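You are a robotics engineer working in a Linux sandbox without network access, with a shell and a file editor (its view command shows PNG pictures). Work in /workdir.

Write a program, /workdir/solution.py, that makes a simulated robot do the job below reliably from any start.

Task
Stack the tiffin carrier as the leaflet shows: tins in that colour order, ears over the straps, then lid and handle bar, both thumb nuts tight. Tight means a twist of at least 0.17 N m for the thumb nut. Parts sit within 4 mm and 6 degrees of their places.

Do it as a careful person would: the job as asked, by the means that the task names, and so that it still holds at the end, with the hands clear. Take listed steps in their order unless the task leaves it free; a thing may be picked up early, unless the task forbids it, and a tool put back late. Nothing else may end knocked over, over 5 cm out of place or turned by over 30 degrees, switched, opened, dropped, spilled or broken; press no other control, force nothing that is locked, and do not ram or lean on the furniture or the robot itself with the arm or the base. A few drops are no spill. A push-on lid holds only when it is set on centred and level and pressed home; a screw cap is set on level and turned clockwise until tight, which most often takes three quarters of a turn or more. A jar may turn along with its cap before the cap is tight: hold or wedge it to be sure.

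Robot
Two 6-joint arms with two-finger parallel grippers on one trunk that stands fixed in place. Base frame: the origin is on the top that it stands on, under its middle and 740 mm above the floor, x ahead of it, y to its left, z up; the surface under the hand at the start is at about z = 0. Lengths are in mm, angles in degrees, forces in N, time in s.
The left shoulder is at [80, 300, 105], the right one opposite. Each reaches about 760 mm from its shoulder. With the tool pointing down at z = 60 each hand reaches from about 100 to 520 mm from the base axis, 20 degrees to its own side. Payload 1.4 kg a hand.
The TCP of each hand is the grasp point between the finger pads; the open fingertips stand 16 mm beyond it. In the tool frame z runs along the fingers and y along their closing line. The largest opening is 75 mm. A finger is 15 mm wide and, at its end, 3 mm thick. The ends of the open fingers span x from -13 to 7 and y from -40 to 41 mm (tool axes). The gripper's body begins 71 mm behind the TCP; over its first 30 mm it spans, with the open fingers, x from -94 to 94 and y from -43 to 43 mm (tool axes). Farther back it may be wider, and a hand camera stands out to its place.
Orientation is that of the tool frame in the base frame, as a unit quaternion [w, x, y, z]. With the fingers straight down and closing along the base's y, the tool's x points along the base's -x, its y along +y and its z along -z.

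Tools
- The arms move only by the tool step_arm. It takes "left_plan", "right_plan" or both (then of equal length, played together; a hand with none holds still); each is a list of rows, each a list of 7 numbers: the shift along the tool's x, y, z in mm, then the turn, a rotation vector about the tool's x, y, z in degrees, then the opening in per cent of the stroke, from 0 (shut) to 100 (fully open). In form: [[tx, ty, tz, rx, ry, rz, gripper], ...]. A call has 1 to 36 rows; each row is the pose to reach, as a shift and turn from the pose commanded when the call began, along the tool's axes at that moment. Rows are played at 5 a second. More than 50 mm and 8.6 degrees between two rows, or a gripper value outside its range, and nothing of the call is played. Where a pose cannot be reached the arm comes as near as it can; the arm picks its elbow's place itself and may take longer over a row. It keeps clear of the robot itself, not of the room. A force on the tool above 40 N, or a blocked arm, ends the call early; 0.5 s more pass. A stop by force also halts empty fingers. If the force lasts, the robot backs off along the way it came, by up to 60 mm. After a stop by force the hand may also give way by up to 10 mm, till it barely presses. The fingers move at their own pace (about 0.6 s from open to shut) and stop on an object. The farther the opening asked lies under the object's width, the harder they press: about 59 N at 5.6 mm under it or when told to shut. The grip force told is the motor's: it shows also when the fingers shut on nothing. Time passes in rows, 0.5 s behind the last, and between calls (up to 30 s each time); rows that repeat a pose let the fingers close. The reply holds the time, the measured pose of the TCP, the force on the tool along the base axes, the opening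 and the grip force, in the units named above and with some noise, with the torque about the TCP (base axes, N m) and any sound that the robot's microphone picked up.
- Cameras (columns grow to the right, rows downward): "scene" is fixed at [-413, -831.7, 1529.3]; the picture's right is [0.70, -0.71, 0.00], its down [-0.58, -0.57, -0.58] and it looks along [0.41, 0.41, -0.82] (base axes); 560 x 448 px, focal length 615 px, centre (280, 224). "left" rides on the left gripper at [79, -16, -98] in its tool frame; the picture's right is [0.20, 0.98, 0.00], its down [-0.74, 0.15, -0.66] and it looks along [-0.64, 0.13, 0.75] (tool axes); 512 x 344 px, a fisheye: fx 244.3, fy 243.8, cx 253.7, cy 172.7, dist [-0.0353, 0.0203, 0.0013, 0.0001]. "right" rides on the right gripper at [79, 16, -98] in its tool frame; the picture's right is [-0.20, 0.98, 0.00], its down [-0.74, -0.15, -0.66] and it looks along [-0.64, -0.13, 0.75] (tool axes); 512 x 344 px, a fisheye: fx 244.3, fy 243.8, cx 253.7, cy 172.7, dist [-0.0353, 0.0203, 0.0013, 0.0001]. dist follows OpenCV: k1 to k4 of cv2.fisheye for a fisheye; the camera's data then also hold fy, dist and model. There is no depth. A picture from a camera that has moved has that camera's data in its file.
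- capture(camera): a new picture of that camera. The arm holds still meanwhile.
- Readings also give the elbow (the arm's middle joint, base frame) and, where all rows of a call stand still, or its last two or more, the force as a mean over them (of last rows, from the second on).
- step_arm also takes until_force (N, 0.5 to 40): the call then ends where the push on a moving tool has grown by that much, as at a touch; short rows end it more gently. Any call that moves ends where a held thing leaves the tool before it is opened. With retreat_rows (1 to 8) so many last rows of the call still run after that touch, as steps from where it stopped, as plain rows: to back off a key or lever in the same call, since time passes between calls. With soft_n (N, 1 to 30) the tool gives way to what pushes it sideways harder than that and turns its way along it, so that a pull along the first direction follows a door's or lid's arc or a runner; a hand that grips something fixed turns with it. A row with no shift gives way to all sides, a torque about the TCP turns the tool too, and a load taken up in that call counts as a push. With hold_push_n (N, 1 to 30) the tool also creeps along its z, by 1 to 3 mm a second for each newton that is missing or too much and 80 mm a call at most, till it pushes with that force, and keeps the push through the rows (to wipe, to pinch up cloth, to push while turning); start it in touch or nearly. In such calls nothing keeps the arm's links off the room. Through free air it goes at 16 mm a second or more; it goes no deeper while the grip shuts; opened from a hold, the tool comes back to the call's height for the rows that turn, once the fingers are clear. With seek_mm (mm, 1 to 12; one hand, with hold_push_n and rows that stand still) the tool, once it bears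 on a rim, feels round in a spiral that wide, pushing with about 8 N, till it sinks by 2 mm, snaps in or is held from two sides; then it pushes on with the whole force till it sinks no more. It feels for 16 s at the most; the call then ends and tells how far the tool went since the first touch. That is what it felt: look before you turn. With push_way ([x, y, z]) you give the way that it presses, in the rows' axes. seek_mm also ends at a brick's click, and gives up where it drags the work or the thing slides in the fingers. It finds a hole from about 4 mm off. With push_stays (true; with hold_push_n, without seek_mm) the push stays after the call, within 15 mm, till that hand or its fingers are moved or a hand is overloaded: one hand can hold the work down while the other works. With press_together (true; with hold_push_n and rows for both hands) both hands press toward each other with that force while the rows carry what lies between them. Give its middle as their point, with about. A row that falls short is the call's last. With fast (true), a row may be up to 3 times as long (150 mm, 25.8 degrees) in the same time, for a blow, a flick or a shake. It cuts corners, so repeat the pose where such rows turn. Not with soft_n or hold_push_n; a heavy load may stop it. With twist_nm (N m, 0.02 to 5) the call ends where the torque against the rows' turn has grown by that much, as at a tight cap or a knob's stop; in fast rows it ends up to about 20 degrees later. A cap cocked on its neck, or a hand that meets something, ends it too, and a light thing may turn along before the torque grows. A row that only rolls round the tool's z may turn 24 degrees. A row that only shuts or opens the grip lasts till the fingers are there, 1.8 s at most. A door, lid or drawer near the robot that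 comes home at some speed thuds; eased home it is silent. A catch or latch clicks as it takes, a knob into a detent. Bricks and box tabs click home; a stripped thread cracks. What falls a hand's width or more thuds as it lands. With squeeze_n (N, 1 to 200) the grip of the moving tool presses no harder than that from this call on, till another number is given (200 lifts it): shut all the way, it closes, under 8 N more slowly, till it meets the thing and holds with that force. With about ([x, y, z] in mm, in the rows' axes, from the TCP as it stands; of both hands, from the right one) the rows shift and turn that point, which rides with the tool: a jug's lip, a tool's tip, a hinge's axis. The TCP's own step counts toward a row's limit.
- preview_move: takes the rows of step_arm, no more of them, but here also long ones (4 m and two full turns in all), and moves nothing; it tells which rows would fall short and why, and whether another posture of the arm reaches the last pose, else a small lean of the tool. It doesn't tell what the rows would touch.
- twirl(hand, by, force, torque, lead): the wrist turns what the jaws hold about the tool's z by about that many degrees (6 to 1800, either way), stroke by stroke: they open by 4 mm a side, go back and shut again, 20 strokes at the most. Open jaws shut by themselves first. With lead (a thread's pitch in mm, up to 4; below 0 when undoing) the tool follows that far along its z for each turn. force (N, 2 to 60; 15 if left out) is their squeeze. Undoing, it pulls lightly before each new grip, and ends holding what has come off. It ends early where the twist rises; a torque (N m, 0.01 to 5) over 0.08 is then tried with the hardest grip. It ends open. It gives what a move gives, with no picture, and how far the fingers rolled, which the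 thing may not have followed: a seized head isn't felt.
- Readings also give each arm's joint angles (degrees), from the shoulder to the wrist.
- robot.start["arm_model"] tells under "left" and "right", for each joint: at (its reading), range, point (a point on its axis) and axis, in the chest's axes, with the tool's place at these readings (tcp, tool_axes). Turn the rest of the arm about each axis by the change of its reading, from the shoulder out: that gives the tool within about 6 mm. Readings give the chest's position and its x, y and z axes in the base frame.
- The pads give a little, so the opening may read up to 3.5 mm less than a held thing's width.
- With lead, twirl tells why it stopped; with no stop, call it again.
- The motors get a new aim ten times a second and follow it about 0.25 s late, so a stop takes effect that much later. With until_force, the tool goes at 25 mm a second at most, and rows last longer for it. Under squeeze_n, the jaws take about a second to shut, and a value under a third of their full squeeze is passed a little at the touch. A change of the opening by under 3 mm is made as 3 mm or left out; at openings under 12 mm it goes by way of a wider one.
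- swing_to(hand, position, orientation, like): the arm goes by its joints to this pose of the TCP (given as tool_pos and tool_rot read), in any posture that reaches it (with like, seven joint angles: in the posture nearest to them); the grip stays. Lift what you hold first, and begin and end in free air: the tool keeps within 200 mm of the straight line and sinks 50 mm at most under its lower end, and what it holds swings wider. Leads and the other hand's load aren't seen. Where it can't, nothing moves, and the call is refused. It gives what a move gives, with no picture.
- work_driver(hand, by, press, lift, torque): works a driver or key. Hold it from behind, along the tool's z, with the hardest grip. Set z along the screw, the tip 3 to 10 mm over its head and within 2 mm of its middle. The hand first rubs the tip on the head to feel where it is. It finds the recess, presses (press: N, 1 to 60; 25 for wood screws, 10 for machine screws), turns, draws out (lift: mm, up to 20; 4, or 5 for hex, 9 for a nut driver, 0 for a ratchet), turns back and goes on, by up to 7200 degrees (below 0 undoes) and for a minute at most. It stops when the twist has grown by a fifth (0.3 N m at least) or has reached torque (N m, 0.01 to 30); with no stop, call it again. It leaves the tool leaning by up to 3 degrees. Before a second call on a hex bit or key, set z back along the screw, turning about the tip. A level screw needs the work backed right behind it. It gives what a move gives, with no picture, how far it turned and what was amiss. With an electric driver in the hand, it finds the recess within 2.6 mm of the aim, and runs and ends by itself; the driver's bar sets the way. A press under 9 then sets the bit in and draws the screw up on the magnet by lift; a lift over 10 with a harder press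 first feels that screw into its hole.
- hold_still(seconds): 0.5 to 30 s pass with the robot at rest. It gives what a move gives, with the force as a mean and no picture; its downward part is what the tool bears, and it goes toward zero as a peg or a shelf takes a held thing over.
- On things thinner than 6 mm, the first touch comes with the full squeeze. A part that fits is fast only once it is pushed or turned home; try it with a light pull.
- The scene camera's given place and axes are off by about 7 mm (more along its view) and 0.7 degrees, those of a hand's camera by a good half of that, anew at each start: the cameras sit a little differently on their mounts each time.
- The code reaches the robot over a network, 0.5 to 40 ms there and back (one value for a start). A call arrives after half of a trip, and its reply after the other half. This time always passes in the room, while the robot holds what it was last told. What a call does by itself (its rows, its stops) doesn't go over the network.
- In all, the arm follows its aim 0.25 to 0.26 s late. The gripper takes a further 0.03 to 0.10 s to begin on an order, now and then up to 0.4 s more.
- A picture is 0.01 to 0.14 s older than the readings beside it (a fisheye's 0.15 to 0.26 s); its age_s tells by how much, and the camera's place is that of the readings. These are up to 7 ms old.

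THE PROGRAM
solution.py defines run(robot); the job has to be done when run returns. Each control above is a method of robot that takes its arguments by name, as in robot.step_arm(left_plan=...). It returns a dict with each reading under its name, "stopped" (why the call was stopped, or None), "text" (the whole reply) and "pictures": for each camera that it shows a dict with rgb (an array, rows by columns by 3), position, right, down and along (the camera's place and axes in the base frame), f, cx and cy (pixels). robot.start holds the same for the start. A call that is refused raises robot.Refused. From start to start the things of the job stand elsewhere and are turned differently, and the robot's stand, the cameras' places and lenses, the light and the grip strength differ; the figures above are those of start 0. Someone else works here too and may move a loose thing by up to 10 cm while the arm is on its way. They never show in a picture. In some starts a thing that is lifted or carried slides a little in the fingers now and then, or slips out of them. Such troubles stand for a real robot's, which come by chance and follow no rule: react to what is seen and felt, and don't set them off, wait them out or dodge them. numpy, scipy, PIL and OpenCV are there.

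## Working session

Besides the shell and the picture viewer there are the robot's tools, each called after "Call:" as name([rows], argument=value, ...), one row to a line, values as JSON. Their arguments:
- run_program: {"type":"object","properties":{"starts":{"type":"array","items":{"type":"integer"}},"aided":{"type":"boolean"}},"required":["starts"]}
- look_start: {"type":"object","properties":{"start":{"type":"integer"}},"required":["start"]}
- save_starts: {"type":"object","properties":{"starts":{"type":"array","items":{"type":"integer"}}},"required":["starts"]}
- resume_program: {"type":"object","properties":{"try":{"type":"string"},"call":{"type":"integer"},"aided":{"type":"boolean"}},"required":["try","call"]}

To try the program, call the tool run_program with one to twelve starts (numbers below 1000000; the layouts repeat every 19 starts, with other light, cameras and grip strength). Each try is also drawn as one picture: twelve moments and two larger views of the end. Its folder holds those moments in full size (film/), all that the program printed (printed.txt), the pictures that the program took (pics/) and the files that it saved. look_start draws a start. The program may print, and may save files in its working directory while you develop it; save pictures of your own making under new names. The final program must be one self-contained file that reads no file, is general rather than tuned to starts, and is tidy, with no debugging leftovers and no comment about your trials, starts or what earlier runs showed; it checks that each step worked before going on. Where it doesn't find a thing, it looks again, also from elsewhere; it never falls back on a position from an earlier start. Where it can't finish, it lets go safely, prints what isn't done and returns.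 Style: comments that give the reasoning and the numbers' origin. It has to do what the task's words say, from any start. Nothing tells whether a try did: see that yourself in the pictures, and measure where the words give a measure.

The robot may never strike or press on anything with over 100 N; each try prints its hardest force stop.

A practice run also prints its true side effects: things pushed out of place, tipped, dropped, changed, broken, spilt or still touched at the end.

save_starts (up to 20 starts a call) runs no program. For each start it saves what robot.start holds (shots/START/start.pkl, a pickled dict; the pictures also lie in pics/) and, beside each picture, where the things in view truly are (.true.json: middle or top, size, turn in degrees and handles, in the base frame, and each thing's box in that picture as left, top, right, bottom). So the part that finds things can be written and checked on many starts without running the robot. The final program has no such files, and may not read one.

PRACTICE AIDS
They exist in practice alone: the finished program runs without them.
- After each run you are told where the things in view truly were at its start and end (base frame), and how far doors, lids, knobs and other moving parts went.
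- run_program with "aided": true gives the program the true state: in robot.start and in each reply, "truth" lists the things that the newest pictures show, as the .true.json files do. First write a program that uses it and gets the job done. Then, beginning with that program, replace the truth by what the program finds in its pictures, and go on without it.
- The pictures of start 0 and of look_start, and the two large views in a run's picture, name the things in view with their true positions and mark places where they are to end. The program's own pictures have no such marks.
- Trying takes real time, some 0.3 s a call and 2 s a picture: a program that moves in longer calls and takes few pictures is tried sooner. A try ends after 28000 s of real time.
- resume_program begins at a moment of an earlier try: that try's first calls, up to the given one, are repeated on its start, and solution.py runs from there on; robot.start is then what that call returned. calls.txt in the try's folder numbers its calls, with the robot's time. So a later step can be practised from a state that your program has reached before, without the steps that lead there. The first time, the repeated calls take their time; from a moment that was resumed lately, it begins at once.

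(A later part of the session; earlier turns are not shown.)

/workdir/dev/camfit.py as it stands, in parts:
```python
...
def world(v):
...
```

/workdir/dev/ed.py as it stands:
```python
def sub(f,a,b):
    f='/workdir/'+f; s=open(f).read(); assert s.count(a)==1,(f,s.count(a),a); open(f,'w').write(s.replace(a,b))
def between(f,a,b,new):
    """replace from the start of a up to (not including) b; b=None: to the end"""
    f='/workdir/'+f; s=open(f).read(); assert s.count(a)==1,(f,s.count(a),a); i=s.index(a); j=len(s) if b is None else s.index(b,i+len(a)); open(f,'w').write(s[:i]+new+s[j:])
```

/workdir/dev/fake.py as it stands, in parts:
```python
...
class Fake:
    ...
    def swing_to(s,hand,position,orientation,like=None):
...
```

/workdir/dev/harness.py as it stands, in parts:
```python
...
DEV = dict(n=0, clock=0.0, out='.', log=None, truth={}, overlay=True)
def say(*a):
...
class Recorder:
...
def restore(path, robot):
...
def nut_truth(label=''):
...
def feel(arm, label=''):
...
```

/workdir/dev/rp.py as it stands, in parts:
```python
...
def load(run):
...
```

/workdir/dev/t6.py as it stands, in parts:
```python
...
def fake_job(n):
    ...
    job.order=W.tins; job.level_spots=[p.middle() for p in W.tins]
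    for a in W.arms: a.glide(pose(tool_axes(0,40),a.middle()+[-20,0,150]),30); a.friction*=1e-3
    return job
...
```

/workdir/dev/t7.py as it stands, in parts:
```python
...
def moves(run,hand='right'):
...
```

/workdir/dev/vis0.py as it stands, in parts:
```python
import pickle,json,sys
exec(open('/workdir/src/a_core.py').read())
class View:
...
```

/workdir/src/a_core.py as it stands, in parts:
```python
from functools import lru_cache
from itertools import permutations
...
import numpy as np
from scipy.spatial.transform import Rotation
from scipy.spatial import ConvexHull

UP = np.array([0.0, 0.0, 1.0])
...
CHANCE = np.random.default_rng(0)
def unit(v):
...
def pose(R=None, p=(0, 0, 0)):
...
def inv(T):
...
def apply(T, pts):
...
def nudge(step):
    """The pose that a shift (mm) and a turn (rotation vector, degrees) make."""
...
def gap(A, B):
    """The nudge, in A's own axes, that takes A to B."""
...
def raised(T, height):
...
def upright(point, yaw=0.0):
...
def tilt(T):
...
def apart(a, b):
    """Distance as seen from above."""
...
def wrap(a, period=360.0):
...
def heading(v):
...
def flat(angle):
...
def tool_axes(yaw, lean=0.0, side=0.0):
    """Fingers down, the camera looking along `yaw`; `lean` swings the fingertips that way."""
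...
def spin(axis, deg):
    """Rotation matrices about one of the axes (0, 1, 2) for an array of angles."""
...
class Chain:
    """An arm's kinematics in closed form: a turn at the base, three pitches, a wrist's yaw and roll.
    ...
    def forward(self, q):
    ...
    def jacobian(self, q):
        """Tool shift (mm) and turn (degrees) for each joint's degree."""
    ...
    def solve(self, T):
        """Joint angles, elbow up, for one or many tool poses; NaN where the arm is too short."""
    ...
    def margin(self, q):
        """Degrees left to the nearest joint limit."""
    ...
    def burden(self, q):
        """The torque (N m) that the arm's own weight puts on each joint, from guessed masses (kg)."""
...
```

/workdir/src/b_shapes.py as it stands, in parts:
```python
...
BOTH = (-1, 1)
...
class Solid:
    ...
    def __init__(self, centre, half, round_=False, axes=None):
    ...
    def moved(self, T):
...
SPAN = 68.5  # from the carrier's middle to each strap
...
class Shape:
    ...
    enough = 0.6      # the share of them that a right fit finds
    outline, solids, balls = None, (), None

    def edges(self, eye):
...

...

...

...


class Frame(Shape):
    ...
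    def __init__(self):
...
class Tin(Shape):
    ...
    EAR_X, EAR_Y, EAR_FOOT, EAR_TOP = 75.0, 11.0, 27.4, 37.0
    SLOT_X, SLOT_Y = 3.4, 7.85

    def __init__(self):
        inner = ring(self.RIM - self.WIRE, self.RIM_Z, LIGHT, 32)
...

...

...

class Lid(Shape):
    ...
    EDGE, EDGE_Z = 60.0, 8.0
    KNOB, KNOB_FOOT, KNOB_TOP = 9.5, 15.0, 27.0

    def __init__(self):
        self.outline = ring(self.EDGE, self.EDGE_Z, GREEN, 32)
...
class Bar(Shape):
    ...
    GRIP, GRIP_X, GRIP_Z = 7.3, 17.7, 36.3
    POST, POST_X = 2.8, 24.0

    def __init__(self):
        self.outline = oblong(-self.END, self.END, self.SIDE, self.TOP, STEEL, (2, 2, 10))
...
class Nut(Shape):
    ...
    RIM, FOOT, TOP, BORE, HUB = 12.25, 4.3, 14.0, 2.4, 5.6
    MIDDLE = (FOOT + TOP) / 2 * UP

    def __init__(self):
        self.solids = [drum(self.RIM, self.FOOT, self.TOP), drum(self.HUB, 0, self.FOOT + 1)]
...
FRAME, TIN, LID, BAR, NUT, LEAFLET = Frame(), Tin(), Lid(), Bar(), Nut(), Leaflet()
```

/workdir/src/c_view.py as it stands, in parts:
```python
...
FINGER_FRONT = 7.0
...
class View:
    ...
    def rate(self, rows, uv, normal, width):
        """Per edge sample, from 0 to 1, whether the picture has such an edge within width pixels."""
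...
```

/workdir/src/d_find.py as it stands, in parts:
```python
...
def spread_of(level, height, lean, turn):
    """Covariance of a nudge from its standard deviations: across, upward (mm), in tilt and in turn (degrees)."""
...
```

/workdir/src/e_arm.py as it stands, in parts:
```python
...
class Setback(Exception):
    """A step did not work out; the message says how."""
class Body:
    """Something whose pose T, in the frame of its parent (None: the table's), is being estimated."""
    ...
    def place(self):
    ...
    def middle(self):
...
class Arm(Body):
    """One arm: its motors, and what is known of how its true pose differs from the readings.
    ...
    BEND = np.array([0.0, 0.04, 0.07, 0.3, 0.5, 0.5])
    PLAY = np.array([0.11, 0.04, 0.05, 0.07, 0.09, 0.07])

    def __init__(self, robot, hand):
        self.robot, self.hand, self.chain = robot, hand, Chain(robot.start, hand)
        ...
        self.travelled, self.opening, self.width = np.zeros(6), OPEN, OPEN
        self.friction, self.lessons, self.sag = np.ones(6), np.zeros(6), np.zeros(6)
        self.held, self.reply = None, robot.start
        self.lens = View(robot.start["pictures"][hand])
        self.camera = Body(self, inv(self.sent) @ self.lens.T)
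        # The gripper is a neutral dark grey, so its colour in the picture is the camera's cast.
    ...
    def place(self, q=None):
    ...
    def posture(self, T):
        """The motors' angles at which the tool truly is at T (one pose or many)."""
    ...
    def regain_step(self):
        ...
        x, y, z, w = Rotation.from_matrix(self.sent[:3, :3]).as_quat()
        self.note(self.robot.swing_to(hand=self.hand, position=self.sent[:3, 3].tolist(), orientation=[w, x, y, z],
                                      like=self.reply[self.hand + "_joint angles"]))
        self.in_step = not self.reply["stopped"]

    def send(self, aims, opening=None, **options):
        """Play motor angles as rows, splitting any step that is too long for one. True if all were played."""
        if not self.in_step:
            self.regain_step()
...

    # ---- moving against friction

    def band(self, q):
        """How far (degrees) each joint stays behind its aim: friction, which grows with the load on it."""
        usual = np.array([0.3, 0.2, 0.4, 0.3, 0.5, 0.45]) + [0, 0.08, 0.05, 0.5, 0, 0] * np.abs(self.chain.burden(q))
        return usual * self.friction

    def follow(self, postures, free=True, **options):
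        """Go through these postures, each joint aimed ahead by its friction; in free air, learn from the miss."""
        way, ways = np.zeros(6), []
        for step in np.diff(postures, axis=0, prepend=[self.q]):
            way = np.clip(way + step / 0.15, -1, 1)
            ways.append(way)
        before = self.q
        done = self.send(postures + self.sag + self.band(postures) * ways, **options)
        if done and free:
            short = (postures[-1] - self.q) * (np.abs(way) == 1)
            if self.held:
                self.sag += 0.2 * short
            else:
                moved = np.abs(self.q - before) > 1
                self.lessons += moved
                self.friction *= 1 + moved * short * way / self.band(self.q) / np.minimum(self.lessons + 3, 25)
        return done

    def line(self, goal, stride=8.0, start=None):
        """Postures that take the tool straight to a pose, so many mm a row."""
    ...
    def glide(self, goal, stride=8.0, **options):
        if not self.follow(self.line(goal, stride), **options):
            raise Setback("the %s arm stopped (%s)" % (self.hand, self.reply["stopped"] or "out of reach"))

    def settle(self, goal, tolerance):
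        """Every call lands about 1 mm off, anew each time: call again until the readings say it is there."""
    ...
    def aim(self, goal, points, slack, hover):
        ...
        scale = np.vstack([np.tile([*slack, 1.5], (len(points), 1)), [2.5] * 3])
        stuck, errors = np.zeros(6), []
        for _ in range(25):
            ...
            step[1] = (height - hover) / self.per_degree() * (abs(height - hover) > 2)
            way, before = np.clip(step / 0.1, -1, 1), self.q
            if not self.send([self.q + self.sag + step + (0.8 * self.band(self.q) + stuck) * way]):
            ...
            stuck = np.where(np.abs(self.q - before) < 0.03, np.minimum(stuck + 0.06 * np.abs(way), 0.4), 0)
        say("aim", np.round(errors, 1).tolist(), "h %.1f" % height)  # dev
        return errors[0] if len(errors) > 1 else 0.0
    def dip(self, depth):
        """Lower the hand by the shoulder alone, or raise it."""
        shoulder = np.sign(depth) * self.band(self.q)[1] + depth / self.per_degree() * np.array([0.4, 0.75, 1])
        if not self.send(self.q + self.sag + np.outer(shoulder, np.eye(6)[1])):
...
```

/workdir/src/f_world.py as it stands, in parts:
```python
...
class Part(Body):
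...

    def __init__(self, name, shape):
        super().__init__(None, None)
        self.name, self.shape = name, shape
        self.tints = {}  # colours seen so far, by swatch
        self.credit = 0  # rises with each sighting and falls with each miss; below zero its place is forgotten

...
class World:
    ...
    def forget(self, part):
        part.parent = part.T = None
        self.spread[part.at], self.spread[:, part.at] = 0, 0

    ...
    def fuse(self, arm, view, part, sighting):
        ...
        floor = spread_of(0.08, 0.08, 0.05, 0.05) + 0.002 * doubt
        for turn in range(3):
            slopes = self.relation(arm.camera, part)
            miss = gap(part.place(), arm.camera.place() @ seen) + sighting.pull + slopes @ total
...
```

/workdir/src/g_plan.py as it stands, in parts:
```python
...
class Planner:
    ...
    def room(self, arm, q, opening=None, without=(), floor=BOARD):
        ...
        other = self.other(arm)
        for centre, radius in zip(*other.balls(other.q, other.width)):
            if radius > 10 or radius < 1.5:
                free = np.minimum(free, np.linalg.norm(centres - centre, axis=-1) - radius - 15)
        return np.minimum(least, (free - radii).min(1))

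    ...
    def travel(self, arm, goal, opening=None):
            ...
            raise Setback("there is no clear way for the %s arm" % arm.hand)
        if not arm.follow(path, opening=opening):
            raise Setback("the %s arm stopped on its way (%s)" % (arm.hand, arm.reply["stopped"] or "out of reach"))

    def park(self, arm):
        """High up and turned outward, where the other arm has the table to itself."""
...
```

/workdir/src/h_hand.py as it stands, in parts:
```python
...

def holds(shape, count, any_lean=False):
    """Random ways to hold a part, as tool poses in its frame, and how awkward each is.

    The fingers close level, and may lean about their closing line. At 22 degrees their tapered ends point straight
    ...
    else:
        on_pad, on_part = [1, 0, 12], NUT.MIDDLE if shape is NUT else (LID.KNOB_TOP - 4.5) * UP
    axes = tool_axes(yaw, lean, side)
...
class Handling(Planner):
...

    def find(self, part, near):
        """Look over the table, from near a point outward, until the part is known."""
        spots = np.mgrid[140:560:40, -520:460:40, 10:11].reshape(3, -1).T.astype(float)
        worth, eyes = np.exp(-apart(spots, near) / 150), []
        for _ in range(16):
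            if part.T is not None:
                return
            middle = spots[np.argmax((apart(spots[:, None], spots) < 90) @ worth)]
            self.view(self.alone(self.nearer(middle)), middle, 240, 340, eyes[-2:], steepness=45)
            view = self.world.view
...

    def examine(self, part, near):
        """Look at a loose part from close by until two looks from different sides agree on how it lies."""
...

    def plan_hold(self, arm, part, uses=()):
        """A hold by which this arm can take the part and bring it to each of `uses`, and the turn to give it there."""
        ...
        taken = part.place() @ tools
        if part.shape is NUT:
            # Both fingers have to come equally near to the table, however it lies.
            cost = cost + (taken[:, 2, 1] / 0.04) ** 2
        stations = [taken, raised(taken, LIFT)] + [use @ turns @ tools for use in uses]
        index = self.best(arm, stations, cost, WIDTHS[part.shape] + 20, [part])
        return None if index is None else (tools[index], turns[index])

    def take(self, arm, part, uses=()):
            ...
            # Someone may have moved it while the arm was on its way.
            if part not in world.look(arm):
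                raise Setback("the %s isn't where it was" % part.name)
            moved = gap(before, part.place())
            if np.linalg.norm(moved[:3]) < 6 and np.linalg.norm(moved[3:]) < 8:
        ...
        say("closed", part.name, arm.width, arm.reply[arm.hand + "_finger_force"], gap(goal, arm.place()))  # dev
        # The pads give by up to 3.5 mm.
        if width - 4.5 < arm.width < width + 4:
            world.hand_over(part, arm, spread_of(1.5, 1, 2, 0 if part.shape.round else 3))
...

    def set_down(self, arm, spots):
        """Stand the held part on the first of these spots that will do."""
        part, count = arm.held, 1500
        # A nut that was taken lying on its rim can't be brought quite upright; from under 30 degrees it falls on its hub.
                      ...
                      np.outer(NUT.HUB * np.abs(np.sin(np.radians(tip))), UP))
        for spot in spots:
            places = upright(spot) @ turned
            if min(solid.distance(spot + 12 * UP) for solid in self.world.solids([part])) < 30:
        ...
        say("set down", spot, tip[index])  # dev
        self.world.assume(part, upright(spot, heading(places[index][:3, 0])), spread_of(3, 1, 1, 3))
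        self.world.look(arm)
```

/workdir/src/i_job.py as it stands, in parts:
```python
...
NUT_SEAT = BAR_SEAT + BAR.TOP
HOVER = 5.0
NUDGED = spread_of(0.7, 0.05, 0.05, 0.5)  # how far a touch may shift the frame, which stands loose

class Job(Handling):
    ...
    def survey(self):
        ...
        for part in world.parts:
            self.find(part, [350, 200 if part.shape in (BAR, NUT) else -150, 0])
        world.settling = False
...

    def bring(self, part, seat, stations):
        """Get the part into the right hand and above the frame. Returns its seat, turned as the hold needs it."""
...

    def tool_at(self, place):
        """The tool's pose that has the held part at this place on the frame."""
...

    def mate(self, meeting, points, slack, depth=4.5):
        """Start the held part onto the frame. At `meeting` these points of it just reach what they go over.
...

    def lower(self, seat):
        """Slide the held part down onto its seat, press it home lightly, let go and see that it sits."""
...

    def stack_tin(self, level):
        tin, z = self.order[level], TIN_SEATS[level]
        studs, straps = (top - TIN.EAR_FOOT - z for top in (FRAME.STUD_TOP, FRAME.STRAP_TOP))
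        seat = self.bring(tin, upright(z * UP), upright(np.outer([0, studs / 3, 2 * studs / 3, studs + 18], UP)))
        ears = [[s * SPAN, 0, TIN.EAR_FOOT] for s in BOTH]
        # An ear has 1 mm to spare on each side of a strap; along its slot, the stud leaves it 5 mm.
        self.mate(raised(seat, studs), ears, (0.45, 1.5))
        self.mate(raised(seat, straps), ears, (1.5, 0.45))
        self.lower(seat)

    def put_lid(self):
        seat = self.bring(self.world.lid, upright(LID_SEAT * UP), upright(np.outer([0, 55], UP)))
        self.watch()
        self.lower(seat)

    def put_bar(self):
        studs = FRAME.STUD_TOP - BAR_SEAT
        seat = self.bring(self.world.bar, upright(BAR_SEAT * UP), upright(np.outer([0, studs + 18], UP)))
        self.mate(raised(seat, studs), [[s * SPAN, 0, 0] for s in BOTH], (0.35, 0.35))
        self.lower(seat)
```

```bash
cd /workdir && cat > dev/t9.py <<'E'
# aim/dip on a fake arm with friction bands and landing noise
exec(open('/workdir/dev/lib.py').read()); exec(open('/workdir/dev/rp.py').read()); exec(open('/workdir/dev/fake.py').read())
DEV['out']='/tmp'
class Soft(Fake):
    def reset(s,rng,arm,q):
        s.rng=rng; s.ch=arm.chain; s.k=rng.uniform(.7,1.5,6); s.q=q.copy(); s.T['right']=s.ch.forward(q); s.n=0
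        s.sag=-np.degrees(s.ch.jacobian(q)[2])/1000*rng.uniform(.3,1.5)*-1/np.array([1.4,1.4,1.4,.25,.25,.25])
    def r(s):
        r=Fake.r(s)
        if hasattr(s,'q'):
            T=s.ch.forward(s.q); x,y,z,w=Rotation.from_matrix(T[:3,:3]).as_quat(); r['right_tool_pos']=T[:3,3].round(1).tolist(); r['right_tool_rot']=np.round([w,x,y,z],3).tolist()
        return r
    def step_arm(s,**k):
        P=s.T['right']@nudge(np.array(k['right_plan'])[:,:6]); P[:,:3,3]+=s.rng.normal(0,1,3); s.n+=1
        for c in s.ch.solve(P):
            b=(np.array([.3,.3,.55,.58,.5,.45])+[0,.06,0,0,0,0]*np.abs(s.ch.burden(s.q)))*s.k
            s.q=np.clip(s.q,c-s.sag-b,c-s.sag+b)
        return Fake.step_arm(s,**k)
rb=Soft(3); arm=Arm(rb,'right'); rng=np.random.default_rng(1)
def trial(points,slack,N=60):
    res=[]
    for _ in range(N):
        r=rng.uniform(300,470); T=pose(tool_axes(25+rng.uniform(-50,50),rng.uniform(32,38)),arm.chain.base+r*flat(25)+190*UP)
        q=arm.posture(raised(T,14)); rb.reset(rng,arm,q); arm.sent=rb.T['right']; arm.in_step=True; arm.note(rb.r())
        arm.friction=np.clip(rb.k*rng.normal(1,.2,6),.5,2); arm.sag=rb.sag*.3+rng.normal(0,.12,6); arm.lessons=np.full(6,20.)
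        goal=upright(T[:3,3]-20*UP,rng.uniform(0,360)); arm.held=Body(arm,inv(T)@goal)
        arm.glide(arm.above(T,HOVER+1),4)
        arm.aim(goal,points,slack,HOVER); arm.dip(arm.landing(goal,points)[0]*arm.per_degree()+.5)
        res.append((rb.n,np.linalg.norm(arm.landing(goal,points)[1][:-1,:2],axis=1).max()))
    n,e=np.array(res).T; print(len(points),slack,'calls %.1f (max %d) err median %.2f p<0.7 %.2f p<1 %.2f'%(n.mean(),n.max(),np.median(e),(e<.7).mean(),(e<1).mean()))
for sl in (.35,.5,.7):
    trial(np.zeros((1,3)),(sl,sl)); trial(np.array([[SPAN,0,0],[-SPAN,0,0]]),(sl,sl))
E
export OMP_NUM_THREADS=1 OPENBLAS_NUM_THREADS=1; time python3 dev/t9.py
```

```text
1 (0.35, 0.35) calls 10.6 (max 27) err median 0.29 p<0.7 0.73 p<1 0.85
2 (0.35, 0.35) calls 11.0 (max 27) err median 0.33 p<0.7 0.77 p<1 0.87
1 (0.5, 0.5) calls 7.3 (max 19) err median 0.40 p<0.7 0.72 p<1 0.83
2 (0.5, 0.5) calls 8.1 (max 27) err median 0.39 p<0.7 0.75 p<1 0.80
1 (0.7, 0.7) calls 5.7 (max 27) err median 0.44 p<0.7 0.88 p<1 0.88
2 (0.7, 0.7) calls 5.5 (max 21) err median 0.49 p<0.7 0.82 p<1 0.92
real	0m13.573s
user	0m13.496s
sys	0m0.060s
```

```bash
cd /workdir && cp src/e_arm.py /tmp/e_arm_old.py && python3 - <<'E'
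exec(open('dev/ed.py').read())
between('src/e_arm.py','    def band(self, q):','    def line(self','''    def band(self, q):
        """How far (degrees) each joint stays behind its aim: friction, which grows with the load on it."""
        usual = np.array([0.3, 0.28, 0.58, 0.58, 0.5, 0.45]) + [0, 0.065, 0, 0, 0, 0] * np.abs(self.chain.burden(q))
        return usual + self.friction

    def lead(self, postures, ways, rate, **options):
        """Aim each joint ahead by its friction, and by its sag under the load; learn both from the miss, at this rate."""
        if not self.send(postures + self.sag + self.band(postures) * ways, **options):
            raise Setback("the %s arm stopped (%s)" % (self.hand, self.reply["stopped"] or "out of reach"))
        short = rate * np.clip(postures[-1] - self.q, -0.8, 0.8)
        self.friction = np.clip(self.friction + short * ways[-1], -0.2, 0.5)
        self.sag = np.clip(self.sag + short * bool(self.held), -1.2, 1.2)

    def follow(self, postures, free=True, **options):
        """Go through these postures. Unless it is in free air, a miss says nothing of the arm."""
        way, ways = np.zeros(6), []
        for step in np.diff(postures, axis=0, prepend=[self.q]):
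            way = np.clip(way + step / 0.15, -1, 1)
            ways.append(way)
        self.lead(postures, np.array(ways), 0.1 * free, **options)

''')
between('src/e_arm.py','        if not self.follow(self.line(goal, stride), **options):','    def settle','''        self.follow(self.line(goal, stride), **options)

''')
between('src/e_arm.py','            way, before = np.clip(step / 0.1, -1, 1), self.q','        say("aim"','''            self.lead((self.q + step)[None], np.clip(step / 0.1, -1, 1)[None], RATE)
''')
sub('src/e_arm.py','stuck, errors = np.zeros(6), []','errors = []')
sub('src/e_arm.py','self.friction, self.lessons, self.sag = np.ones(6), np.zeros(6), np.zeros(6)','self.friction, self.sag = np.zeros(6), np.zeros(6)')
between('src/g_plan.py','        if not arm.follow(path, opening=opening):','    def park','''        arm.follow(path, opening=opening)

''')
sub('dev/t9.py','arm.friction=np.clip(rb.k*rng.normal(1,.2,6),.5,2)','arm.friction=(np.clip(rb.k*rng.normal(1,.2,6),.5,2)-1)*[.3,.55,.55,.55,.5,.45]')
sub('dev/t9.py','for sl in (.35,.5,.7):','for RATE in (.1,.2,.35):\n  for sl in (.35,.6):')
E
export OMP_NUM_THREADS=1 OPENBLAS_NUM_THREADS=1; time python3 dev/t9.py
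```

```text
1 (0.35, 0.35) calls 7.3 (max 24) err median 0.26 p<0.7 0.88 p<1 0.92
2 (0.35, 0.35) calls 9.2 (max 27) err median 0.28 p<0.7 0.83 p<1 0.88
1 (0.6, 0.6) calls 5.3 (max 14) err median 0.37 p<0.7 0.82 p<1 0.83
2 (0.6, 0.6) calls 5.4 (max 16) err median 0.40 p<0.7 0.78 p<1 0.90
1 (0.35, 0.35) calls 6.9 (max 25) err median 0.24 p<0.7 0.88 p<1 0.92
2 (0.35, 0.35) calls 8.7 (max 27) err median 0.24 p<0.7 0.92 p<1 0.95
1 (0.6, 0.6) calls 5.5 (max 15) err median 0.43 p<0.7 0.90 p<1 0.95
2 (0.6, 0.6) calls 5.5 (max 15) err median 0.43 p<0.7 0.87 p<1 0.92
1 (0.35, 0.35) calls 6.4 (max 17) err median 0.27 p<0.7 0.82 p<1 0.88
2 (0.35, 0.35) calls 8.1 (max 27) err median 0.27 p<0.7 0.87 p<1 0.90
1 (0.6, 0.6) calls 4.4 (max 13) err median 0.37 p<0.7 0.88 p<1 0.90
2 (0.6, 0.6) calls 5.5 (max 15) err median 0.33 p<0.7 0.87 p<1 0.92
real	0m15.271s
user	0m15.190s
sys	0m0.068s
```

```bash
cd /workdir && sed -i 's/\[None\], RATE)/[None], 0.25)/' src/e_arm.py && sed -i 's/^for RATE in (.1,.2,.35):/for _ in [0]:/' dev/t9.py && sed -i 's/a.friction\*=1e-3/a.band=lambda q:0*np.asarray(q)/' dev/t6.py && export OMP_NUM_THREADS=1 OPENBLAS_NUM_THREADS=1 && python3 - <<'E'
__name__='x'
exec(open('/workdir/dev/t6.py').read())
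for n in range(19):
    j=fake_job(n); F=j.world.frame.place()
    st=[apply(F,[s*SPAN,0,0]) for s in BOTH]
    print(n,F[:2,3],'yaw %.0f'%wrap(heading(F[:3,0]),180),'r right',np.round([apart(s,j.right.chain.base) for s in st]),'left',np.round([apart(s,j.left.chain.base) for s in st]),[ (t['name'],t['centre'][:2]) for t in j.right.robot.start['truth'] if not any(w in t['name'] for w in('tiffin','nut','bar','board'))])
E
```

```text
0 [ 351.00 -191.00] yaw -84 r right [ 335.00  301.00] left [ 509.00  634.00] [('ribbon spool', [667.0, 435.0]), ('face towel', [451.0, -608.0])]
1 [ 339.00 -197.00] yaw -24 r right [ 350.00  253.00] left [ 626.00  517.00] [('ribbon spool', [617.0, 435.0]), ('face towel', [401.0, -608.0])]
2 [343.00 -36.00] yaw 44 r right [ 319.00  456.00] left [ 449.00  440.00] [('face towel', [451.0, -458.0]), ('gift napkin', [461.0, -628.0]), ('ribbon spool', [677.0, -595.0])]
3 [ 404.00 -134.00] yaw 21 r right [ 450.00  314.00] left [ 578.00  537.00] [('face towel', [451.0, -558.0])]
4 [ 308.00 -139.00] yaw -14 r right [ 254.00  346.00] left [ 460.00  554.00] [('face towel', [451.0, -558.0]), ('ribbon spool', [667.0, 485.0])]
5 [ 328.00 -185.00] yaw -84 r right [ 319.00  279.00] left [ 492.00  618.00] [('ribbon spool', [617.0, 435.0]), ('face towel', [401.0, -608.0])]
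6 [ 295.00 -204.00] yaw -80 r right [ 277.00  249.00] left [ 490.00  623.00] [('ribbon spool', [617.0, 435.0]), ('face towel', [401.0, -608.0])]
7 [ 413.00 -200.00] yaw 6 r right [ 300.00  435.00] left [ 582.00  648.00] [('ribbon spool', [667.0, 435.0]), ('face towel', [451.0, -608.0])]
8 [339.00 -55.00] yaw 7 r right [ 317.00  430.00] left [ 420.00  491.00] [('face towel', [451.0, -458.0]), ('gift napkin', [461.0, -628.0]), ('ribbon spool', [667.0, 585.0])]
9 [290.00 -67.00] yaw -3 r right [ 286.00  376.00] left [ 398.00  476.00] [('face towel', [451.0, -458.0]), ('gift napkin', [461.0, -628.0])]
10 [382.00 -47.00] yaw 27 r right [ 342.00  477.00] left [ 459.00  497.00] [('face towel', [451.0, -458.0]), ('gift napkin', [461.0, -628.0]), ('ribbon spool', [677.0, -595.0])]
11 [ 359.00 -141.00] yaw -69 r right [ 337.00  354.00] left [ 600.00  466.00] [('face towel', [401.0, -558.0]), ('ribbon spool', [617.0, 485.0]), ('gift napkin', [411.0, -728.0])]
12 [368.00 -53.00] yaw -1 r right [ 345.00  449.00] left [ 426.00  517.00] [('face towel', [451.0, -458.0]), ('gift napkin', [461.0, -628.0])]
13 [ 318.00 -148.00] yaw 22 r right [ 232.00  367.00] left [ 512.00  531.00] [('face towel', [401.0, -558.0]), ('gift napkin', [411.0, -728.0])]
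14 [382.00 -67.00] yaw 89 r right [ 442.00  361.00] left [ 440.00  541.00] [('face towel', [451.0, -458.0]), ('gift napkin', [461.0, -628.0]), ('ribbon spool', [677.0, -595.0])]
15 [ 349.00 -147.00] yaw 82 r right [ 371.00  292.00] left [ 482.00  586.00] [('face towel', [451.0, -558.0]), ('ribbon spool', [667.0, 485.0])]
16 [ 297.00 -145.00] yaw 34 r right [ 215.00  352.00] left [ 516.00  502.00] [('face towel', [451.0, -558.0])]
17 [ 353.00 -159.00] yaw -89 r right [ 359.00  303.00] left [ 487.00  604.00] [('face towel', [451.0, -558.0]), ('ribbon spool', [667.0, 485.0])]
18 [ 274.00 -149.00] yaw -77 r right [ 245.00  295.00] left [ 564.00  431.00] [('face towel', [401.0, -558.0]), ('ribbon spool', [617.0, 485.0]), ('gift napkin', [411.0, -728.0])]
```

```bash
cd /workdir && export OMP_NUM_THREADS=1 OPENBLAS_NUM_THREADS=1 && python3 - <<'E'
__name__='x'
exec(open('/workdir/dev/t7.py').read())
for run in ('013_start0','013_start3','013_start7'):
    out,ch=moves(run); calls=load(run)
    L=[];Tq=[]
    for i,n,q,c0,c,q1 in out:
        r=calls[i][2]; J=ch.jacobian(q1)
        Tq.append(np.degrees(J[:3]).T@r['right_contact_force']/1000+J[3:].T@r['right_torque']); L.append(c-q1)
    L=np.array(L);Tq=np.array(Tq)
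    print(run,'Nm/deg',np.array([np.polyfit(L[:,j],Tq[:,j],1)[0] for j in range(6)]),'inverse',np.array([1/np.polyfit(Tq[:,j],L[:,j],1)[0] for j in range(6)]),'corr',np.array([np.corrcoef(L[:,j],Tq[:,j])[0,1] for j in range(6)]))
E
```

```text
013_start0 Nm/deg [-0.04 -0.23 -0.91  0.04 -0.04 -0.09] inverse [-41.10  -4.21  -3.07  22.43  -2.17  -0.41] corr [-0.03 -0.23 -0.55  0.04 -0.14 -0.47]
013_start3 Nm/deg [-0.19 -0.20 -0.70  0.26 -0.09 -0.08] inverse [-9.31 -3.60 -2.50  3.35 -0.29 -0.37] corr [-0.14 -0.24 -0.53  0.28 -0.57 -0.48]
013_start7 Nm/deg [-0.23 -0.14 -0.82  0.26 -0.10 -0.08] inverse [-6.16 -3.82 -2.62  3.53 -0.71 -0.28] corr [-0.19 -0.19 -0.56  0.27 -0.38 -0.54]
```

```bash
cd /workdir && export OMP_NUM_THREADS=1 OPENBLAS_NUM_THREADS=1 && python3 - <<'E'
__name__='x'
exec(open('/workdir/dev/t7.py').read())
import re
ch=Chain(load('013_start3')[0][2],'right')
L=[];Tq=[]
for run in ('020_start3','021_start3','022_start3'):
    ls=open(f'runs/{run}/dev.txt').read().split('\n')
    for a,b in zip(ls,ls[1:]):
        if ' lag ' in b:
            F,T,q=[np.array(re.findall(r'-?[\d.]+',x),float) for x in re.findall(r'\[(.*?)\]',a)]
            J=ch.jacobian(q); Tq.append(np.degrees(J[:3]).T@F/1000+J[3:].T@T); L.append(np.array(re.findall(r'-?[\d.]+',b.split('lag')[1]),float))
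L=np.array(L);Tq=np.array(Tq)
print((L*Tq).sum(0)/(L*L).sum(0),(Tq*Tq).sum(0)/(L*Tq).sum(0))
print(np.abs(Tq).mean(0),np.abs(L).mean(0))
# free moves: friction torque / band
out,_=moves('013_start3'); calls=load('013_start3'); L=[];Tq=[]
for i,n,q,c0,c,q1 in out:
    if n>5:
        r=calls[i][2]; J=ch.jacobian(q1); Tq.append((np.degrees(J[:3]).T@r['right_contact_force']/1000+J[3:].T@r['right_torque'])*np.sign(c-q1)); L.append(abs(c-q1))
print(np.mean(Tq,0),np.mean(L,0),np.mean(Tq,0)/np.mean(L,0))
E
```

```text
[-1.06 -0.18 -0.96 -0.05 -0.01 -0.16] [-2.61 -1.38 -1.56 -3.30 -0.93 -0.17]
[ 0.35  0.33  0.64  0.62  0.12  0.28] [ 0.21  0.68  0.52  1.38  1.39  1.61]
[-0.14 -0.07 -0.55  0.06 -0.02 -0.05] [ 0.27  0.74  0.82  0.74  0.53  0.40] [-0.53 -0.09 -0.67  0.08 -0.04 -0.11]
```

```bash
cd /workdir && python3 - <<'E'
exec(open('dev/ed.py').read())
# ---- arm
between('src/e_arm.py','        shoulder = np.sign(depth) * self.band',None,'''        shoulder = np.eye(6)[1:2]
        self.lead(self.q + depth / self.per_degree() * shoulder * [[0.4], [0.75], [1]], np.sign(depth) * shoulder, 0)

    def press(self, force):
        """Push on what the fingertips touch with this force (N), by aiming each soft joint beyond where it stands."""
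        step = np.degrees(self.chain.jacobian(self.q)[:3]).T @ force / 1000 / self.STIFFNESS
        self.follow(self.q + np.linspace(0, step, 7)[1:], free=False)

    def feels(self, reading):
        return np.array(self.reply[self.hand + "_" + reading])
''')
sub('src/e_arm.py','''    PLAY = np.array([0.11, 0.04, 0.05, 0.07, 0.09, 0.07])
''','''    PLAY = np.array([0.11, 0.04, 0.05, 0.07, 0.09, 0.07])
    STIFFNESS = np.array([1.4, 1.4, 1.4, 0.17, 0.17, 0.17])  # N m for each degree that a joint is behind its aim
''')
sub('src/e_arm.py','''        self.held, self.reply = None, robot.start
''','''        self.held, self.reply = None, robot.start
        self.reserved = []  # postures that the other arm has to leave free
''')
sub('src/e_arm.py','''        self.note(self.robot.swing_to(hand=self.hand, position=self.sent[:3, 3].tolist(), orientation=[w, x, y, z],
                                      like=self.reply[self.hand + "_joint angles"]))
        self.in_step = not self.reply["stopped"]
''','''        try:
            self.note(self.robot.swing_to(hand=self.hand, position=self.sent[:3, 3].tolist(),
                                          orientation=[w, x, y, z], like=self.feels("joint angles").tolist()))
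            self.in_step = not self.reply["stopped"]
        except self.robot.Refused:
            self.sent = self.chain.forward(self.q)
''')
sub('src/e_arm.py','''    # ---- moving against friction
''','''    def grips(self, shape):
        """Whether the fingers stand as far apart as on such a part. The pads give by up to 3.5 mm."""
        return max(shape.width - 4.5, 1) < self.width < shape.width + 6

    # ---- moving against friction
''')
# ---- shapes: widths
sub('src/b_shapes.py','''    SLOT_X, SLOT_Y = 3.4, 7.85
''','''    SLOT_X, SLOT_Y = 3.4, 7.85
    width = 2 * WIRE
''')
sub('src/b_shapes.py','''    KNOB, KNOB_FOOT, KNOB_TOP = 9.5, 15.0, 27.0
''','''    KNOB, KNOB_FOOT, KNOB_TOP = 9.5, 15.0, 27.0
    width = 2 * KNOB
''')
sub('src/b_shapes.py','''    POST, POST_X = 2.8, 24.0
''','''    POST, POST_X = 2.8, 24.0
    width = 2 * GRIP
''')
sub('src/b_shapes.py','''    MIDDLE = (FOOT + TOP) / 2 * UP
''','''    MIDDLE = (FOOT + TOP) / 2 * UP
    width = 2 * RIM
''')
sub('src/b_shapes.py','''    outline, solids, balls = None, (), None
''','''    width = None      # how thick it is where the fingers take it
    outline, solids, balls = None, (), None
''')
import re
for f in ('src/h_hand.py','src/i_job.py','dev/t6.py'):
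    s=open(f).read(); s=re.sub(r'WIDTHS\[(.*?)\]',r'\1.width',s); s=re.sub(r'WIDTHS = .*\n','',s); open(f,'w').write(s)
# ---- world
sub('src/f_world.py','''    def __init__(self, name, shape):
        super().__init__(None, None)
        self.name, self.shape = name, shape
''','''    def __init__(self, name, shape):
        super().__init__(None, None)
        self.name, self.shape = name, shape
        self.last_seen = np.array([340.0, 0.0, 0.0])  # where a search begins: at first, the middle of the table
''')
sub('src/f_world.py','''        part.parent = part.T = None
''','''        if part.T is not None:
            part.last_seen = part.middle()
        part.parent = part.T = None
''')
sub('src/f_world.py','''        for turn in range(3):
            slopes = self.relation''','''        if part.shape is NUT:
            # A third of a pixel in its size is 2 % of its range; and in the hand, each look repeats that error.
            vague = apply(inv(seen), 0 * UP) * (0.3 if part is arm.held else 0.02)
            floor[:3, :3] += np.outer(vague, vague)
        for turn in range(3):
            slopes = self.relation''')
# ---- planner
sub('src/g_plan.py','''        for centre, radius in zip(*other.balls(other.q, other.width)):
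            if radius > 10 or radius < 1.5:
                free = np.minimum(free, np.linalg.norm(centres - centre, axis=-1) - radius - 15)
''','''        middles, sizes = other.balls(np.array([other.q, *other.reserved]), other.width)
        for size in set(np.ceil(sizes / 6) * 6):
            balls = KDTree(middles[:, np.ceil(sizes / 6) * 6 == size].reshape(-1, 3))
            free = np.minimum(free, balls.query(centres, distance_upper_bound=size + 100)[0] - size - 12)
''')
sub('src/a_core.py','''from scipy.spatial.transform import Rotation
from scipy.spatial import ConvexHull
''','''from scipy.spatial import ConvexHull, KDTree
from scipy.spatial.transform import Rotation
''')
sub('src/a_core.py','from functools import lru_cache','from functools import lru_cache, partial')
# ---- handling
sub('src/h_hand.py','''    def find(self, part, near):
        """Look over the table, from near a point outward, until the part is known."""''','''    def find(self, part):
        """Look over the table, outward from where it last was, until the part is known."""''')
sub('src/h_hand.py','np.exp(-apart(spots, near) / 150)','np.exp(-apart(spots, part.last_seen) / 150)')
between('src/h_hand.py','    def examine(self, part, near):','    def plan_hold','''    def examine(self, part):
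        """Look at a loose part from close by until two looks from different sides agree on how it lies."""
        eyes, agreed = [], 0
        for _ in range(8):
            self.find(part)
            before, arm = part.place(), self.alone(self.nearer(part.middle()))
            reach = (130, 190) if part.shape is NUT else (220, 300)
            seen = self.view(arm, apply(before, part.shape.balls[:, :3]), *reach, eyes[-2:], without=[part])
            eyes.append(arm.camera.middle())
            same = part in seen and tilt(inv(before) @ part.place()) < 8 and apart(part.middle(), before[:3, 3]) < 4
            agreed = agreed + 1 if same else int(part in seen)
            if agreed >= 2:
                return
        raise Setback("it isn't clear how the %s lies" % part.name)

''')
sub('src/h_hand.py','''            if part not in world.look(arm):
''','''            if part not in world.look(arm):
                world.forget(part)
''')
sub('src/h_hand.py','''        # The pads give by up to 3.5 mm.
        if width - 4.5 < arm.width < width + 4:''','''        if arm.grips(part.shape):''')
# ---- job
sub('src/i_job.py','self.find(part, [350, 200 if part.shape in (BAR, NUT) else -150, 0])','self.find(part)')
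between('src/i_job.py','    def bring(self','    def tool_at','''    def bring(self, part, seat, heights):
        """Get the part into the right hand and above the frame. Returns its seat, turned as the hold needs it."""
        frame, right = self.world.frame, self.right
        self.find(frame)
        if part.T is None or part.credit < 1 or part.shape is NUT:
            self.examine(part)
        for _ in range(4):
            uses = [frame.place() @ raised(seat, height) for height in heights]
            if tilt(part.place()) < 10 and self.plan_hold(self.alone(right), part, uses):
                break
            arm = self.alone(self.nearer(part.middle()))
            self.take(arm, part)
            self.set_down(arm)
        seat = seat @ self.take(self.alone(right), part, uses)
        # First clear above the studs, in case the frame has been moved.
        for _ in range(3):
            goal = self.tool_at(raised(seat, heights[-1]))
            self.travel(right, right.posture(right.above(goal, 25 * (part.shape is TIN))))
            self.watch()
            if apart(goal[:3, 3], self.tool_at(seat)[:3, 3]) < 4:
                return seat
        raise Setback("the frame doesn't stand still")

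''')
between('src/h_hand.py','    def set_down(self, arm, spots):','        part, count','''    def set_down(self, arm):
        """Stand the held part where a tin stood, as the board is level there; if it can be, in both arms' reach."""
''')
sub('src/h_hand.py','        for spot in spots:\n            places','        for spot in sorted(self.level_spots, key=lambda spot: apart(spot, self.other(self.nearer(spot)).chain.base)):\n            places')
sub('src/h_hand.py','''spread_of(3, 1, 1, 3))
        self.world.look(arm)
''','''spread_of(3, 1, 1, 3))
        if part not in self.world.look(arm) or tilt(part.place()) > 5:
            self.examine(part)
''')
between('src/i_job.py','    def mate(self','    def lower','''    def mate(self, meeting, points, play):
        """Start the held part onto the frame. At `meeting` these points of it just reach what they go over.

        `play` is what they have to spare there, along and across the frame. The arm gives by 1 mm or more for each
        newton, so a miss presses with a few newtons only.
        """
        arm, frame, points, play = self.right, self.world.frame, np.array(points, float), np.array(play)
        self.watch()
        arm.glide(arm.above(self.tool_at(meeting), HOVER + 1), 4)
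        # The pictures may mislead, mostly along the line of sight. Each miss rules out some of these errors.
        sight = unit(apply(inv(frame.place() @ meeting), arm.camera.middle())[:2])
        errors = CHANCE.normal(0, 0.5, (800, 2)) + CHANCE.normal(0, 1.2, (800, 1)) * sight
        chances, shift = np.ones(len(errors)), np.zeros(2)

        def would_fit(off):
            return np.exp(-np.linalg.norm((off + errors) / play, axis=-1) ** 4)

        for _ in range(16):
            goal = frame.place() @ upright([*shift, 0]) @ meeting
            for _ in range(3):
                self.watch()
                if arm.aim(goal, points, 0.6 * play, HOVER) < 2:
                    break
            arm.dip(arm.landing(goal, points)[0] * arm.per_degree() + 5.5)
            say("dipped", shift, (apply(inv(meeting) @ self.on_frame(arm.held), points) - points).ravel(), arm.reply["right_contact_force"])  # dev
            self.world.loosen(frame, NUDGED)
            self.watch()
            off = apply(self.on_frame(arm.held), points) - apply(meeting, points)
            say("  seen", off.ravel())  # dev
            if off[:, 2].max() < -2.5:
                return
            arm.dip(off[:, 2].min() - HOVER)
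            self.world.loosen(frame, NUDGED)
            chances *= 1 - 0.85 * np.prod([would_fit(each) for each in off[:, :2]], axis=0)
            shift = -errors[np.argmax(would_fit(-errors[:, None]) @ chances)]
        raise Setback("the %s doesn't go on" % arm.held.name)

''')
between('src/i_job.py','    def stack_tin(self, level):',None,'''    def stack_tin(self, level):
        tin, z = self.order[level], TIN_SEATS[level]
        studs, straps = (top - TIN.EAR_FOOT - z for top in (FRAME.STUD_TOP, FRAME.STRAP_TOP))
        seat = self.bring(tin, upright(z * UP), [0, studs / 3, 2 * studs / 3, studs + 18])
        ears = [[s * SPAN, 0, TIN.EAR_FOOT] for s in BOTH]
        # An ear has 1 mm to spare on each side of a strap; along its slot, the stud leaves it 5 mm.
        self.mate(raised(seat, studs), ears, (1, 3))
        self.mate(raised(seat, straps), ears, (3, 1))
        self.lower(seat)

    def put_lid(self):
        self.lower(self.bring(self.world.lid, upright(LID_SEAT * UP), [0, 55]))

    def put_bar(self):
        studs = FRAME.STUD_TOP - BAR_SEAT
        seat = self.bring(self.world.bar, upright(BAR_SEAT * UP), [0, studs + 18])
        # Its holes have 0.5 mm to spare, and the studs' rounded tips add about as much.
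        self.mate(raised(seat, studs), [[s * SPAN, 0, 0] for s in BOTH], (0.9, 0.9))
        self.lower(seat)

    # ---- the thumb nuts

    def nut_on(self, index):
        return [nut for nut in self.world.nuts if nut.parent is self.world.frame][index]

    def put_nut(self):
        """Set a nut on a free stud: first the farther one, so that the camera needn't pass over a nut later."""
        world, arm = self.world, self.right
        placed = [nut.T[:3, 3] for nut in world.nuts if nut.parent is world.frame]
        studs = [[s * SPAN, 0, NUT_SEAT] for s in BOTH if all(s * point[0] < 0 for point in placed)]
        stud = max(studs, key=lambda point: apart(apply(world.frame.place(), point), arm.chain.base))
        nut = self.nut = next(nut for nut in world.nuts if nut.parent is None)
        top = FRAME.STUD_TOP - NUT_SEAT
        seat = self.bring(nut, upright(stud), [THREAD, top + 18])
        self.mate(raised(seat, top), [[0, 0, 0]], (0.7, 0.7))
        self.let_go(arm, world.frame, NUT.width)
        world.loosen(world.frame, NUDGED)
        seen = world.look(arm)
        say("  nut sits", nut in seen, gap(seat, self.on_frame(nut)))  # dev

    def on_nut(self, yaw, lean):
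        """Tool poses that hold the nut, a little above its middle so that the fingertips clear the bar."""
        axes = tool_axes(yaw, lean)
        return pose(axes, self.nut.middle() + NUT.MIDDLE + UP - axes @ FINGERTIP)

    def plan_stroke(self):
        """The lean and the headings of the longest stroke.

        At this height the wrist can't point the fingers straight down, so rolling them would wrench the nut. Instead
        the leaning hand swings round the stud's axis, as a spanner would.
        """
        arm, plans = self.right, []
        yaws = heading(self.nut.middle() - arm.chain.base) + np.arange(67.5, -68, -7.5)
        for lean in range(16, 52, 3):
            q = arm.posture(raised(self.on_nut(yaws, lean), 4))
            able = arm.chain.margin(q) > 4
            if able.any():
                able[able] = self.room(arm, q[able], NUT.width + 12, [self.nut]) > 4
            for run_ in np.split(np.arange(len(yaws)), np.flatnonzero(np.diff(able)) + 1):
                if able[run_[0]] and len(run_) > 4:
                    plans.append((len(run_) - abs(lean - 22) / 6, lean, yaws[run_]))
        if not plans:
            raise Setback("the hand has no room to turn the thumb nut")
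        return max(plans, key=lambda plan: plan[0])[1:]

    def reach_nut(self, yaw, lean):
        """Bring the open fingers down round the nut."""
        arm = self.alone(self.right)
        self.travel(arm, arm.posture(arm.above(self.on_nut(yaw, lean), 35)), NUT.width + 12)
        self.see_nut()
        arm.glide(self.on_nut(yaw, lean))

    def see_nut(self):
        """Returns how high the nut stands above its seat. Each stroke may shift the carrier a little."""
        world = self.world
        for doubt in (1, 16):
            world.loosen(world.frame, doubt * NUDGED)
            world.loosen(self.nut, doubt * spread_of(0.1, 0.5, 0.2, 0))
            if self.nut in world.look(self.right):
                return self.nut.T[2, 3] - NUT_SEAT
        raise Setback("the thumb nut isn't to be seen on its stud")

    def swing(self, start, end, lean):
        yaws = np.linspace(start, end, 2 + int(abs(end - start) / 7.6))[1:]
        self.right.follow(self.right.posture(self.on_nut(yaws, lean)), free=False)

    def run_down(self):
        """Turn the nut until it sinks no more. The grip is so light that it slips on a nut that is home."""
        arm, (lean, yaws) = self.right, self.plan_stroke()
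        first, yaw, last = yaws[[0, len(yaws) // 2, -1]]
        say("stroke", lean, first - last)  # dev
        self.reach_nut(yaw, lean)
        # The height is seen to 0.1 mm, so it is compared over as many strokes as make two thirds of a turn.
        heights, span = [], int(np.ceil(240 / (first - last)))
        for _ in range(int(2 * 360 * THREAD / PITCH / (first - last))):
            self.swing(yaw, first, lean)
            heights.append(self.see_nut())
            say("nut height %.2f" % heights[-1], self.nut.T[:2, 3], gap(arm.place(), self.on_nut(first, lean))[:3]); nut_truth()  # dev
            if len(heights) > span and heights[-1 - span] - heights[-1] < PITCH / 3 and heights[-1] < 2:
                return arm.glide(arm.above(arm.place(), 35))
            arm.grip(0, squeeze_n=8)
            self.swing(first, last, lean)
            arm.grip(NUT.width + 12)
            yaw = last
        raise Setback("the thumb nut doesn't run down its stud")

    def steady(self):
        """Bear on the lid with the left fingertips: on its own, the carrier turns along at about 0.2 N m."""
        arm, lid, count = self.left, self.world.lid, 8000
        yaw, lean, side = CHANCE.uniform([-180, 10, -15], [180, 75, 15], (count, 3)).T
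        axes = tool_axes(yaw, lean, side)
        tools = pose(axes, lid.middle() + spin(2, CHANCE.uniform(0, 360, count)) @ LID.SHOULDER - axes @ [FINGER_FRONT, 0, 16])
        index = self.best(arm, [raised(tools, 12), raised(tools, 40)], (side / 10) ** 2 + lean / 20, 14, ())
        if index is not None:
            self.travel(arm, arm.posture(raised(tools[index], 40)), 14)
            self.world.look(arm)
            arm.glide(raised(tools[index], 3))
            arm.settle(raised(tools[index], 2), 2)
            feel(arm, "left before")  # dev
            arm.press(-6 * UP)
            feel(arm, "left press"); say(arm.middle() - tools[index][:3, 3])  # dev

    def twist(self):
        """The twist (N m) against the fingers about the nut's axis, as the motors tell it."""
        arm = self.right
        return (arm.feels("torque") + np.cross(arm.middle() - self.nut.middle(), arm.feels("contact_force")) / 1000)[2]

    def tighten(self):
        arm, (lean, yaws) = self.right, self.plan_stroke()
        first, last = np.clip(yaws.mean() + [25, -25], yaws[-1], yaws[0])
        self.reach_nut(first, lean)
        arm.reserved = arm.posture(self.on_nut(np.linspace(first, last, 5), lean))
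        self.steady()
        arm.reserved = []
        for _ in range(8):
            self.see_nut(); nut_truth()
            arm.settle(self.on_nut(first, lean), 1.2)
            arm.grip(0, squeeze_n=200)
            for yaw in np.arange(first, last, -3.0):
                self.swing(yaw, yaw - 3, lean)
                feel(arm, "twist %.2f" % self.twist())  # dev
                if round((first - yaw) / 3) % 3 == 2: arm.picture(); nut_truth()  # dev
                if self.twist() > TIGHT:
                    return
            arm.grip(NUT.width + 12)
            self.swing(last, first, lean)
        raise Setback("the thumb nut doesn't get tight")
''')
sub('src/i_job.py','HOVER = 5.0\n','THREAD, PITCH = 5.0, 1.0\nTIGHT = 1.2\nHOVER = 5.0\n')
sub('src/h_hand.py','on_pad, on_part = [1, 0, 12], NUT.MIDDLE','on_pad, on_part = FINGERTIP, NUT.MIDDLE')
sub('src/h_hand.py','\n\ndef holds(','FINGERTIP = np.array([1.0, 0.0, 12.0])  # where small things are held, in the tool frame\n\n\ndef holds(')
sub('src/b_shapes.py','''    width = 2 * KNOB
''','''    SHOULDER = np.array([40.0, 0.0, 11.5])  # a point on its dome
    width = 2 * KNOB
''')
E
cat > dev/y3.py <<'E'

def run(robot):
    robot = Recorder(robot)
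    job = restore(open('/workdir/dev/resume.txt').read().strip(), robot)
    world = job.world
    for a in world.arms: a.friction = np.zeros(6); a.reserved = []
    try:
        job.nut = next(n for n in world.nuts if n.parent)
        job.right.glide(job.right.above(job.right.place(), 35))
        job.tighten()
        job.right.picture(); nut_truth(); job.right.grip(36); job.right.picture(); nut_truth()
    except Exception:
        say(traceback.format_exc()[-600:])
E
cat > /tmp/d.py <<'E'
__name__='x'
exec(open('/workdir/dev/t6.py').read())
def built(n):
    job=fake_job(n); W=job.world
    for p,z in zip(W.tins+[W.lid,W.bar],TIN_SEATS+[LID_SEAT,BAR_SEAT]):
        W.assume(p,W.frame.place()@upright(z*UP),spread_of(1,1,1,1)); W.hand_over(p,W.frame,0)
    return job
if len(sys.argv)>1:
  for n in map(int,sys.argv[1:]):
    job=built(n); W=job.world; out=[]
    for k in range(2):
        t=time.process_time()
        try:
            job.put_nut(); job.nut.T[2,3]=NUT_SEAT; lean,yaws=job.plan_stroke(); out.append('lean %d stroke %d'%(lean,yaws[0]-yaws[-1]))
            job.twist=lambda:9; job.tighten(); out.append('steady z %.0f lean %.0f (%.0fs)'%(job.left.middle()[2],180-tilt(job.left.place()),time.process_time()-t))
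            job.right.grip(36); job.right.glide(job.right.above(job.right.place(),35)); job.left.press(12*UP)
        except Setback as e: out.append(' FAIL '+str(e)+' '+str([f.name for f in traceback.extract_tb(e.__traceback__)][1:])); break
    print(n,*out)
E
cp /tmp/d.py dev/t10.py; export OMP_NUM_THREADS=1 OPENBLAS_NUM_THREADS=1; (python3 dev/t10.py 0 1 2 3 4 5 6 7 8 9 & python3 dev/t10.py 10 11 12 13 14 15 16 17 18; wait) 2>&1 | tail -30
```

```text
10 lean 43 stroke 120 steady z 300 lean 45 (5s) lean 28 stroke 135 steady z 109 lean 55 (4s)
11 lean 28 stroke 135 steady z 300 lean 45 (3s) lean 25 stroke 135 steady z 106 lean 52 (3s)
12 lean 37 stroke 120 steady z 109 lean 54 (2s) lean 28 stroke 135 steady z 113 lean 63 (5s)
13 lean 31 stroke 135 steady z 300 lean 45 (3s) lean 22 stroke 120 steady z 100 lean 62 (3s)
14  FAIL the left hand can't take the thumb nut where it lies ['put_nut', 'bring', 'take', 'take']
15 lean 31 stroke 135 steady z 300 lean 45 (3s) lean 22 stroke 135 steady z 113 lean 46 (3s)
16 lean 28 stroke 135 steady z 300 lean 45 (3s) lean 22 stroke 120 steady z 101 lean 59 (3s)
17 lean 31 stroke 135 steady z 300 lean 45 (5s) lean 22 stroke 135 steady z 108 lean 49 (2s)
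18 lean 22 stroke 135 steady z 300 lean 45 (4s) lean 22 stroke 120 steady z 117 lean 43 (1s)
0 lean 25 stroke 135 steady z 300 lean 45 (4s) lean 22 stroke 135 steady z 99 lean 56 (2s)
1 lean 28 stroke 135 steady z 95 lean 60 (3s) lean 25 stroke 135 steady z 114 lean 60 (3s)
2 lean 37 stroke 120 steady z 300 lean 45 (5s) lean 25 stroke 135 steady z 108 lean 57 (3s)
3 lean 37 stroke 120 steady z 300 lean 45 (3s) lean 25 stroke 135 steady z 100 lean 59 (2s)
4 lean 28 stroke 135 steady z 108 lean 53 (3s) lean 25 stroke 135 steady z 114 lean 65 (3s)
5 lean 25 stroke 135 steady z 300 lean 45 (3s) lean 22 stroke 135 steady z 103 lean 53 (2s)
6 lean 22 stroke 135 steady z 300 lean 45 (3s) lean 28 stroke 135 steady z 107 lean 50 (2s)
7 lean 34 stroke 120 steady z 300 lean 45 (3s) lean 22 stroke 135 steady z 100 lean 61 (3s)
8 lean 34 stroke 120 steady z 105 lean 59 (3s) lean 25 stroke 135 steady z 120 lean 51 (4s)
9 lean 34 stroke 135 steady z 110 lean 55 (4s) lean 22 stroke 135 steady z 121 lean 70 (5s)
```

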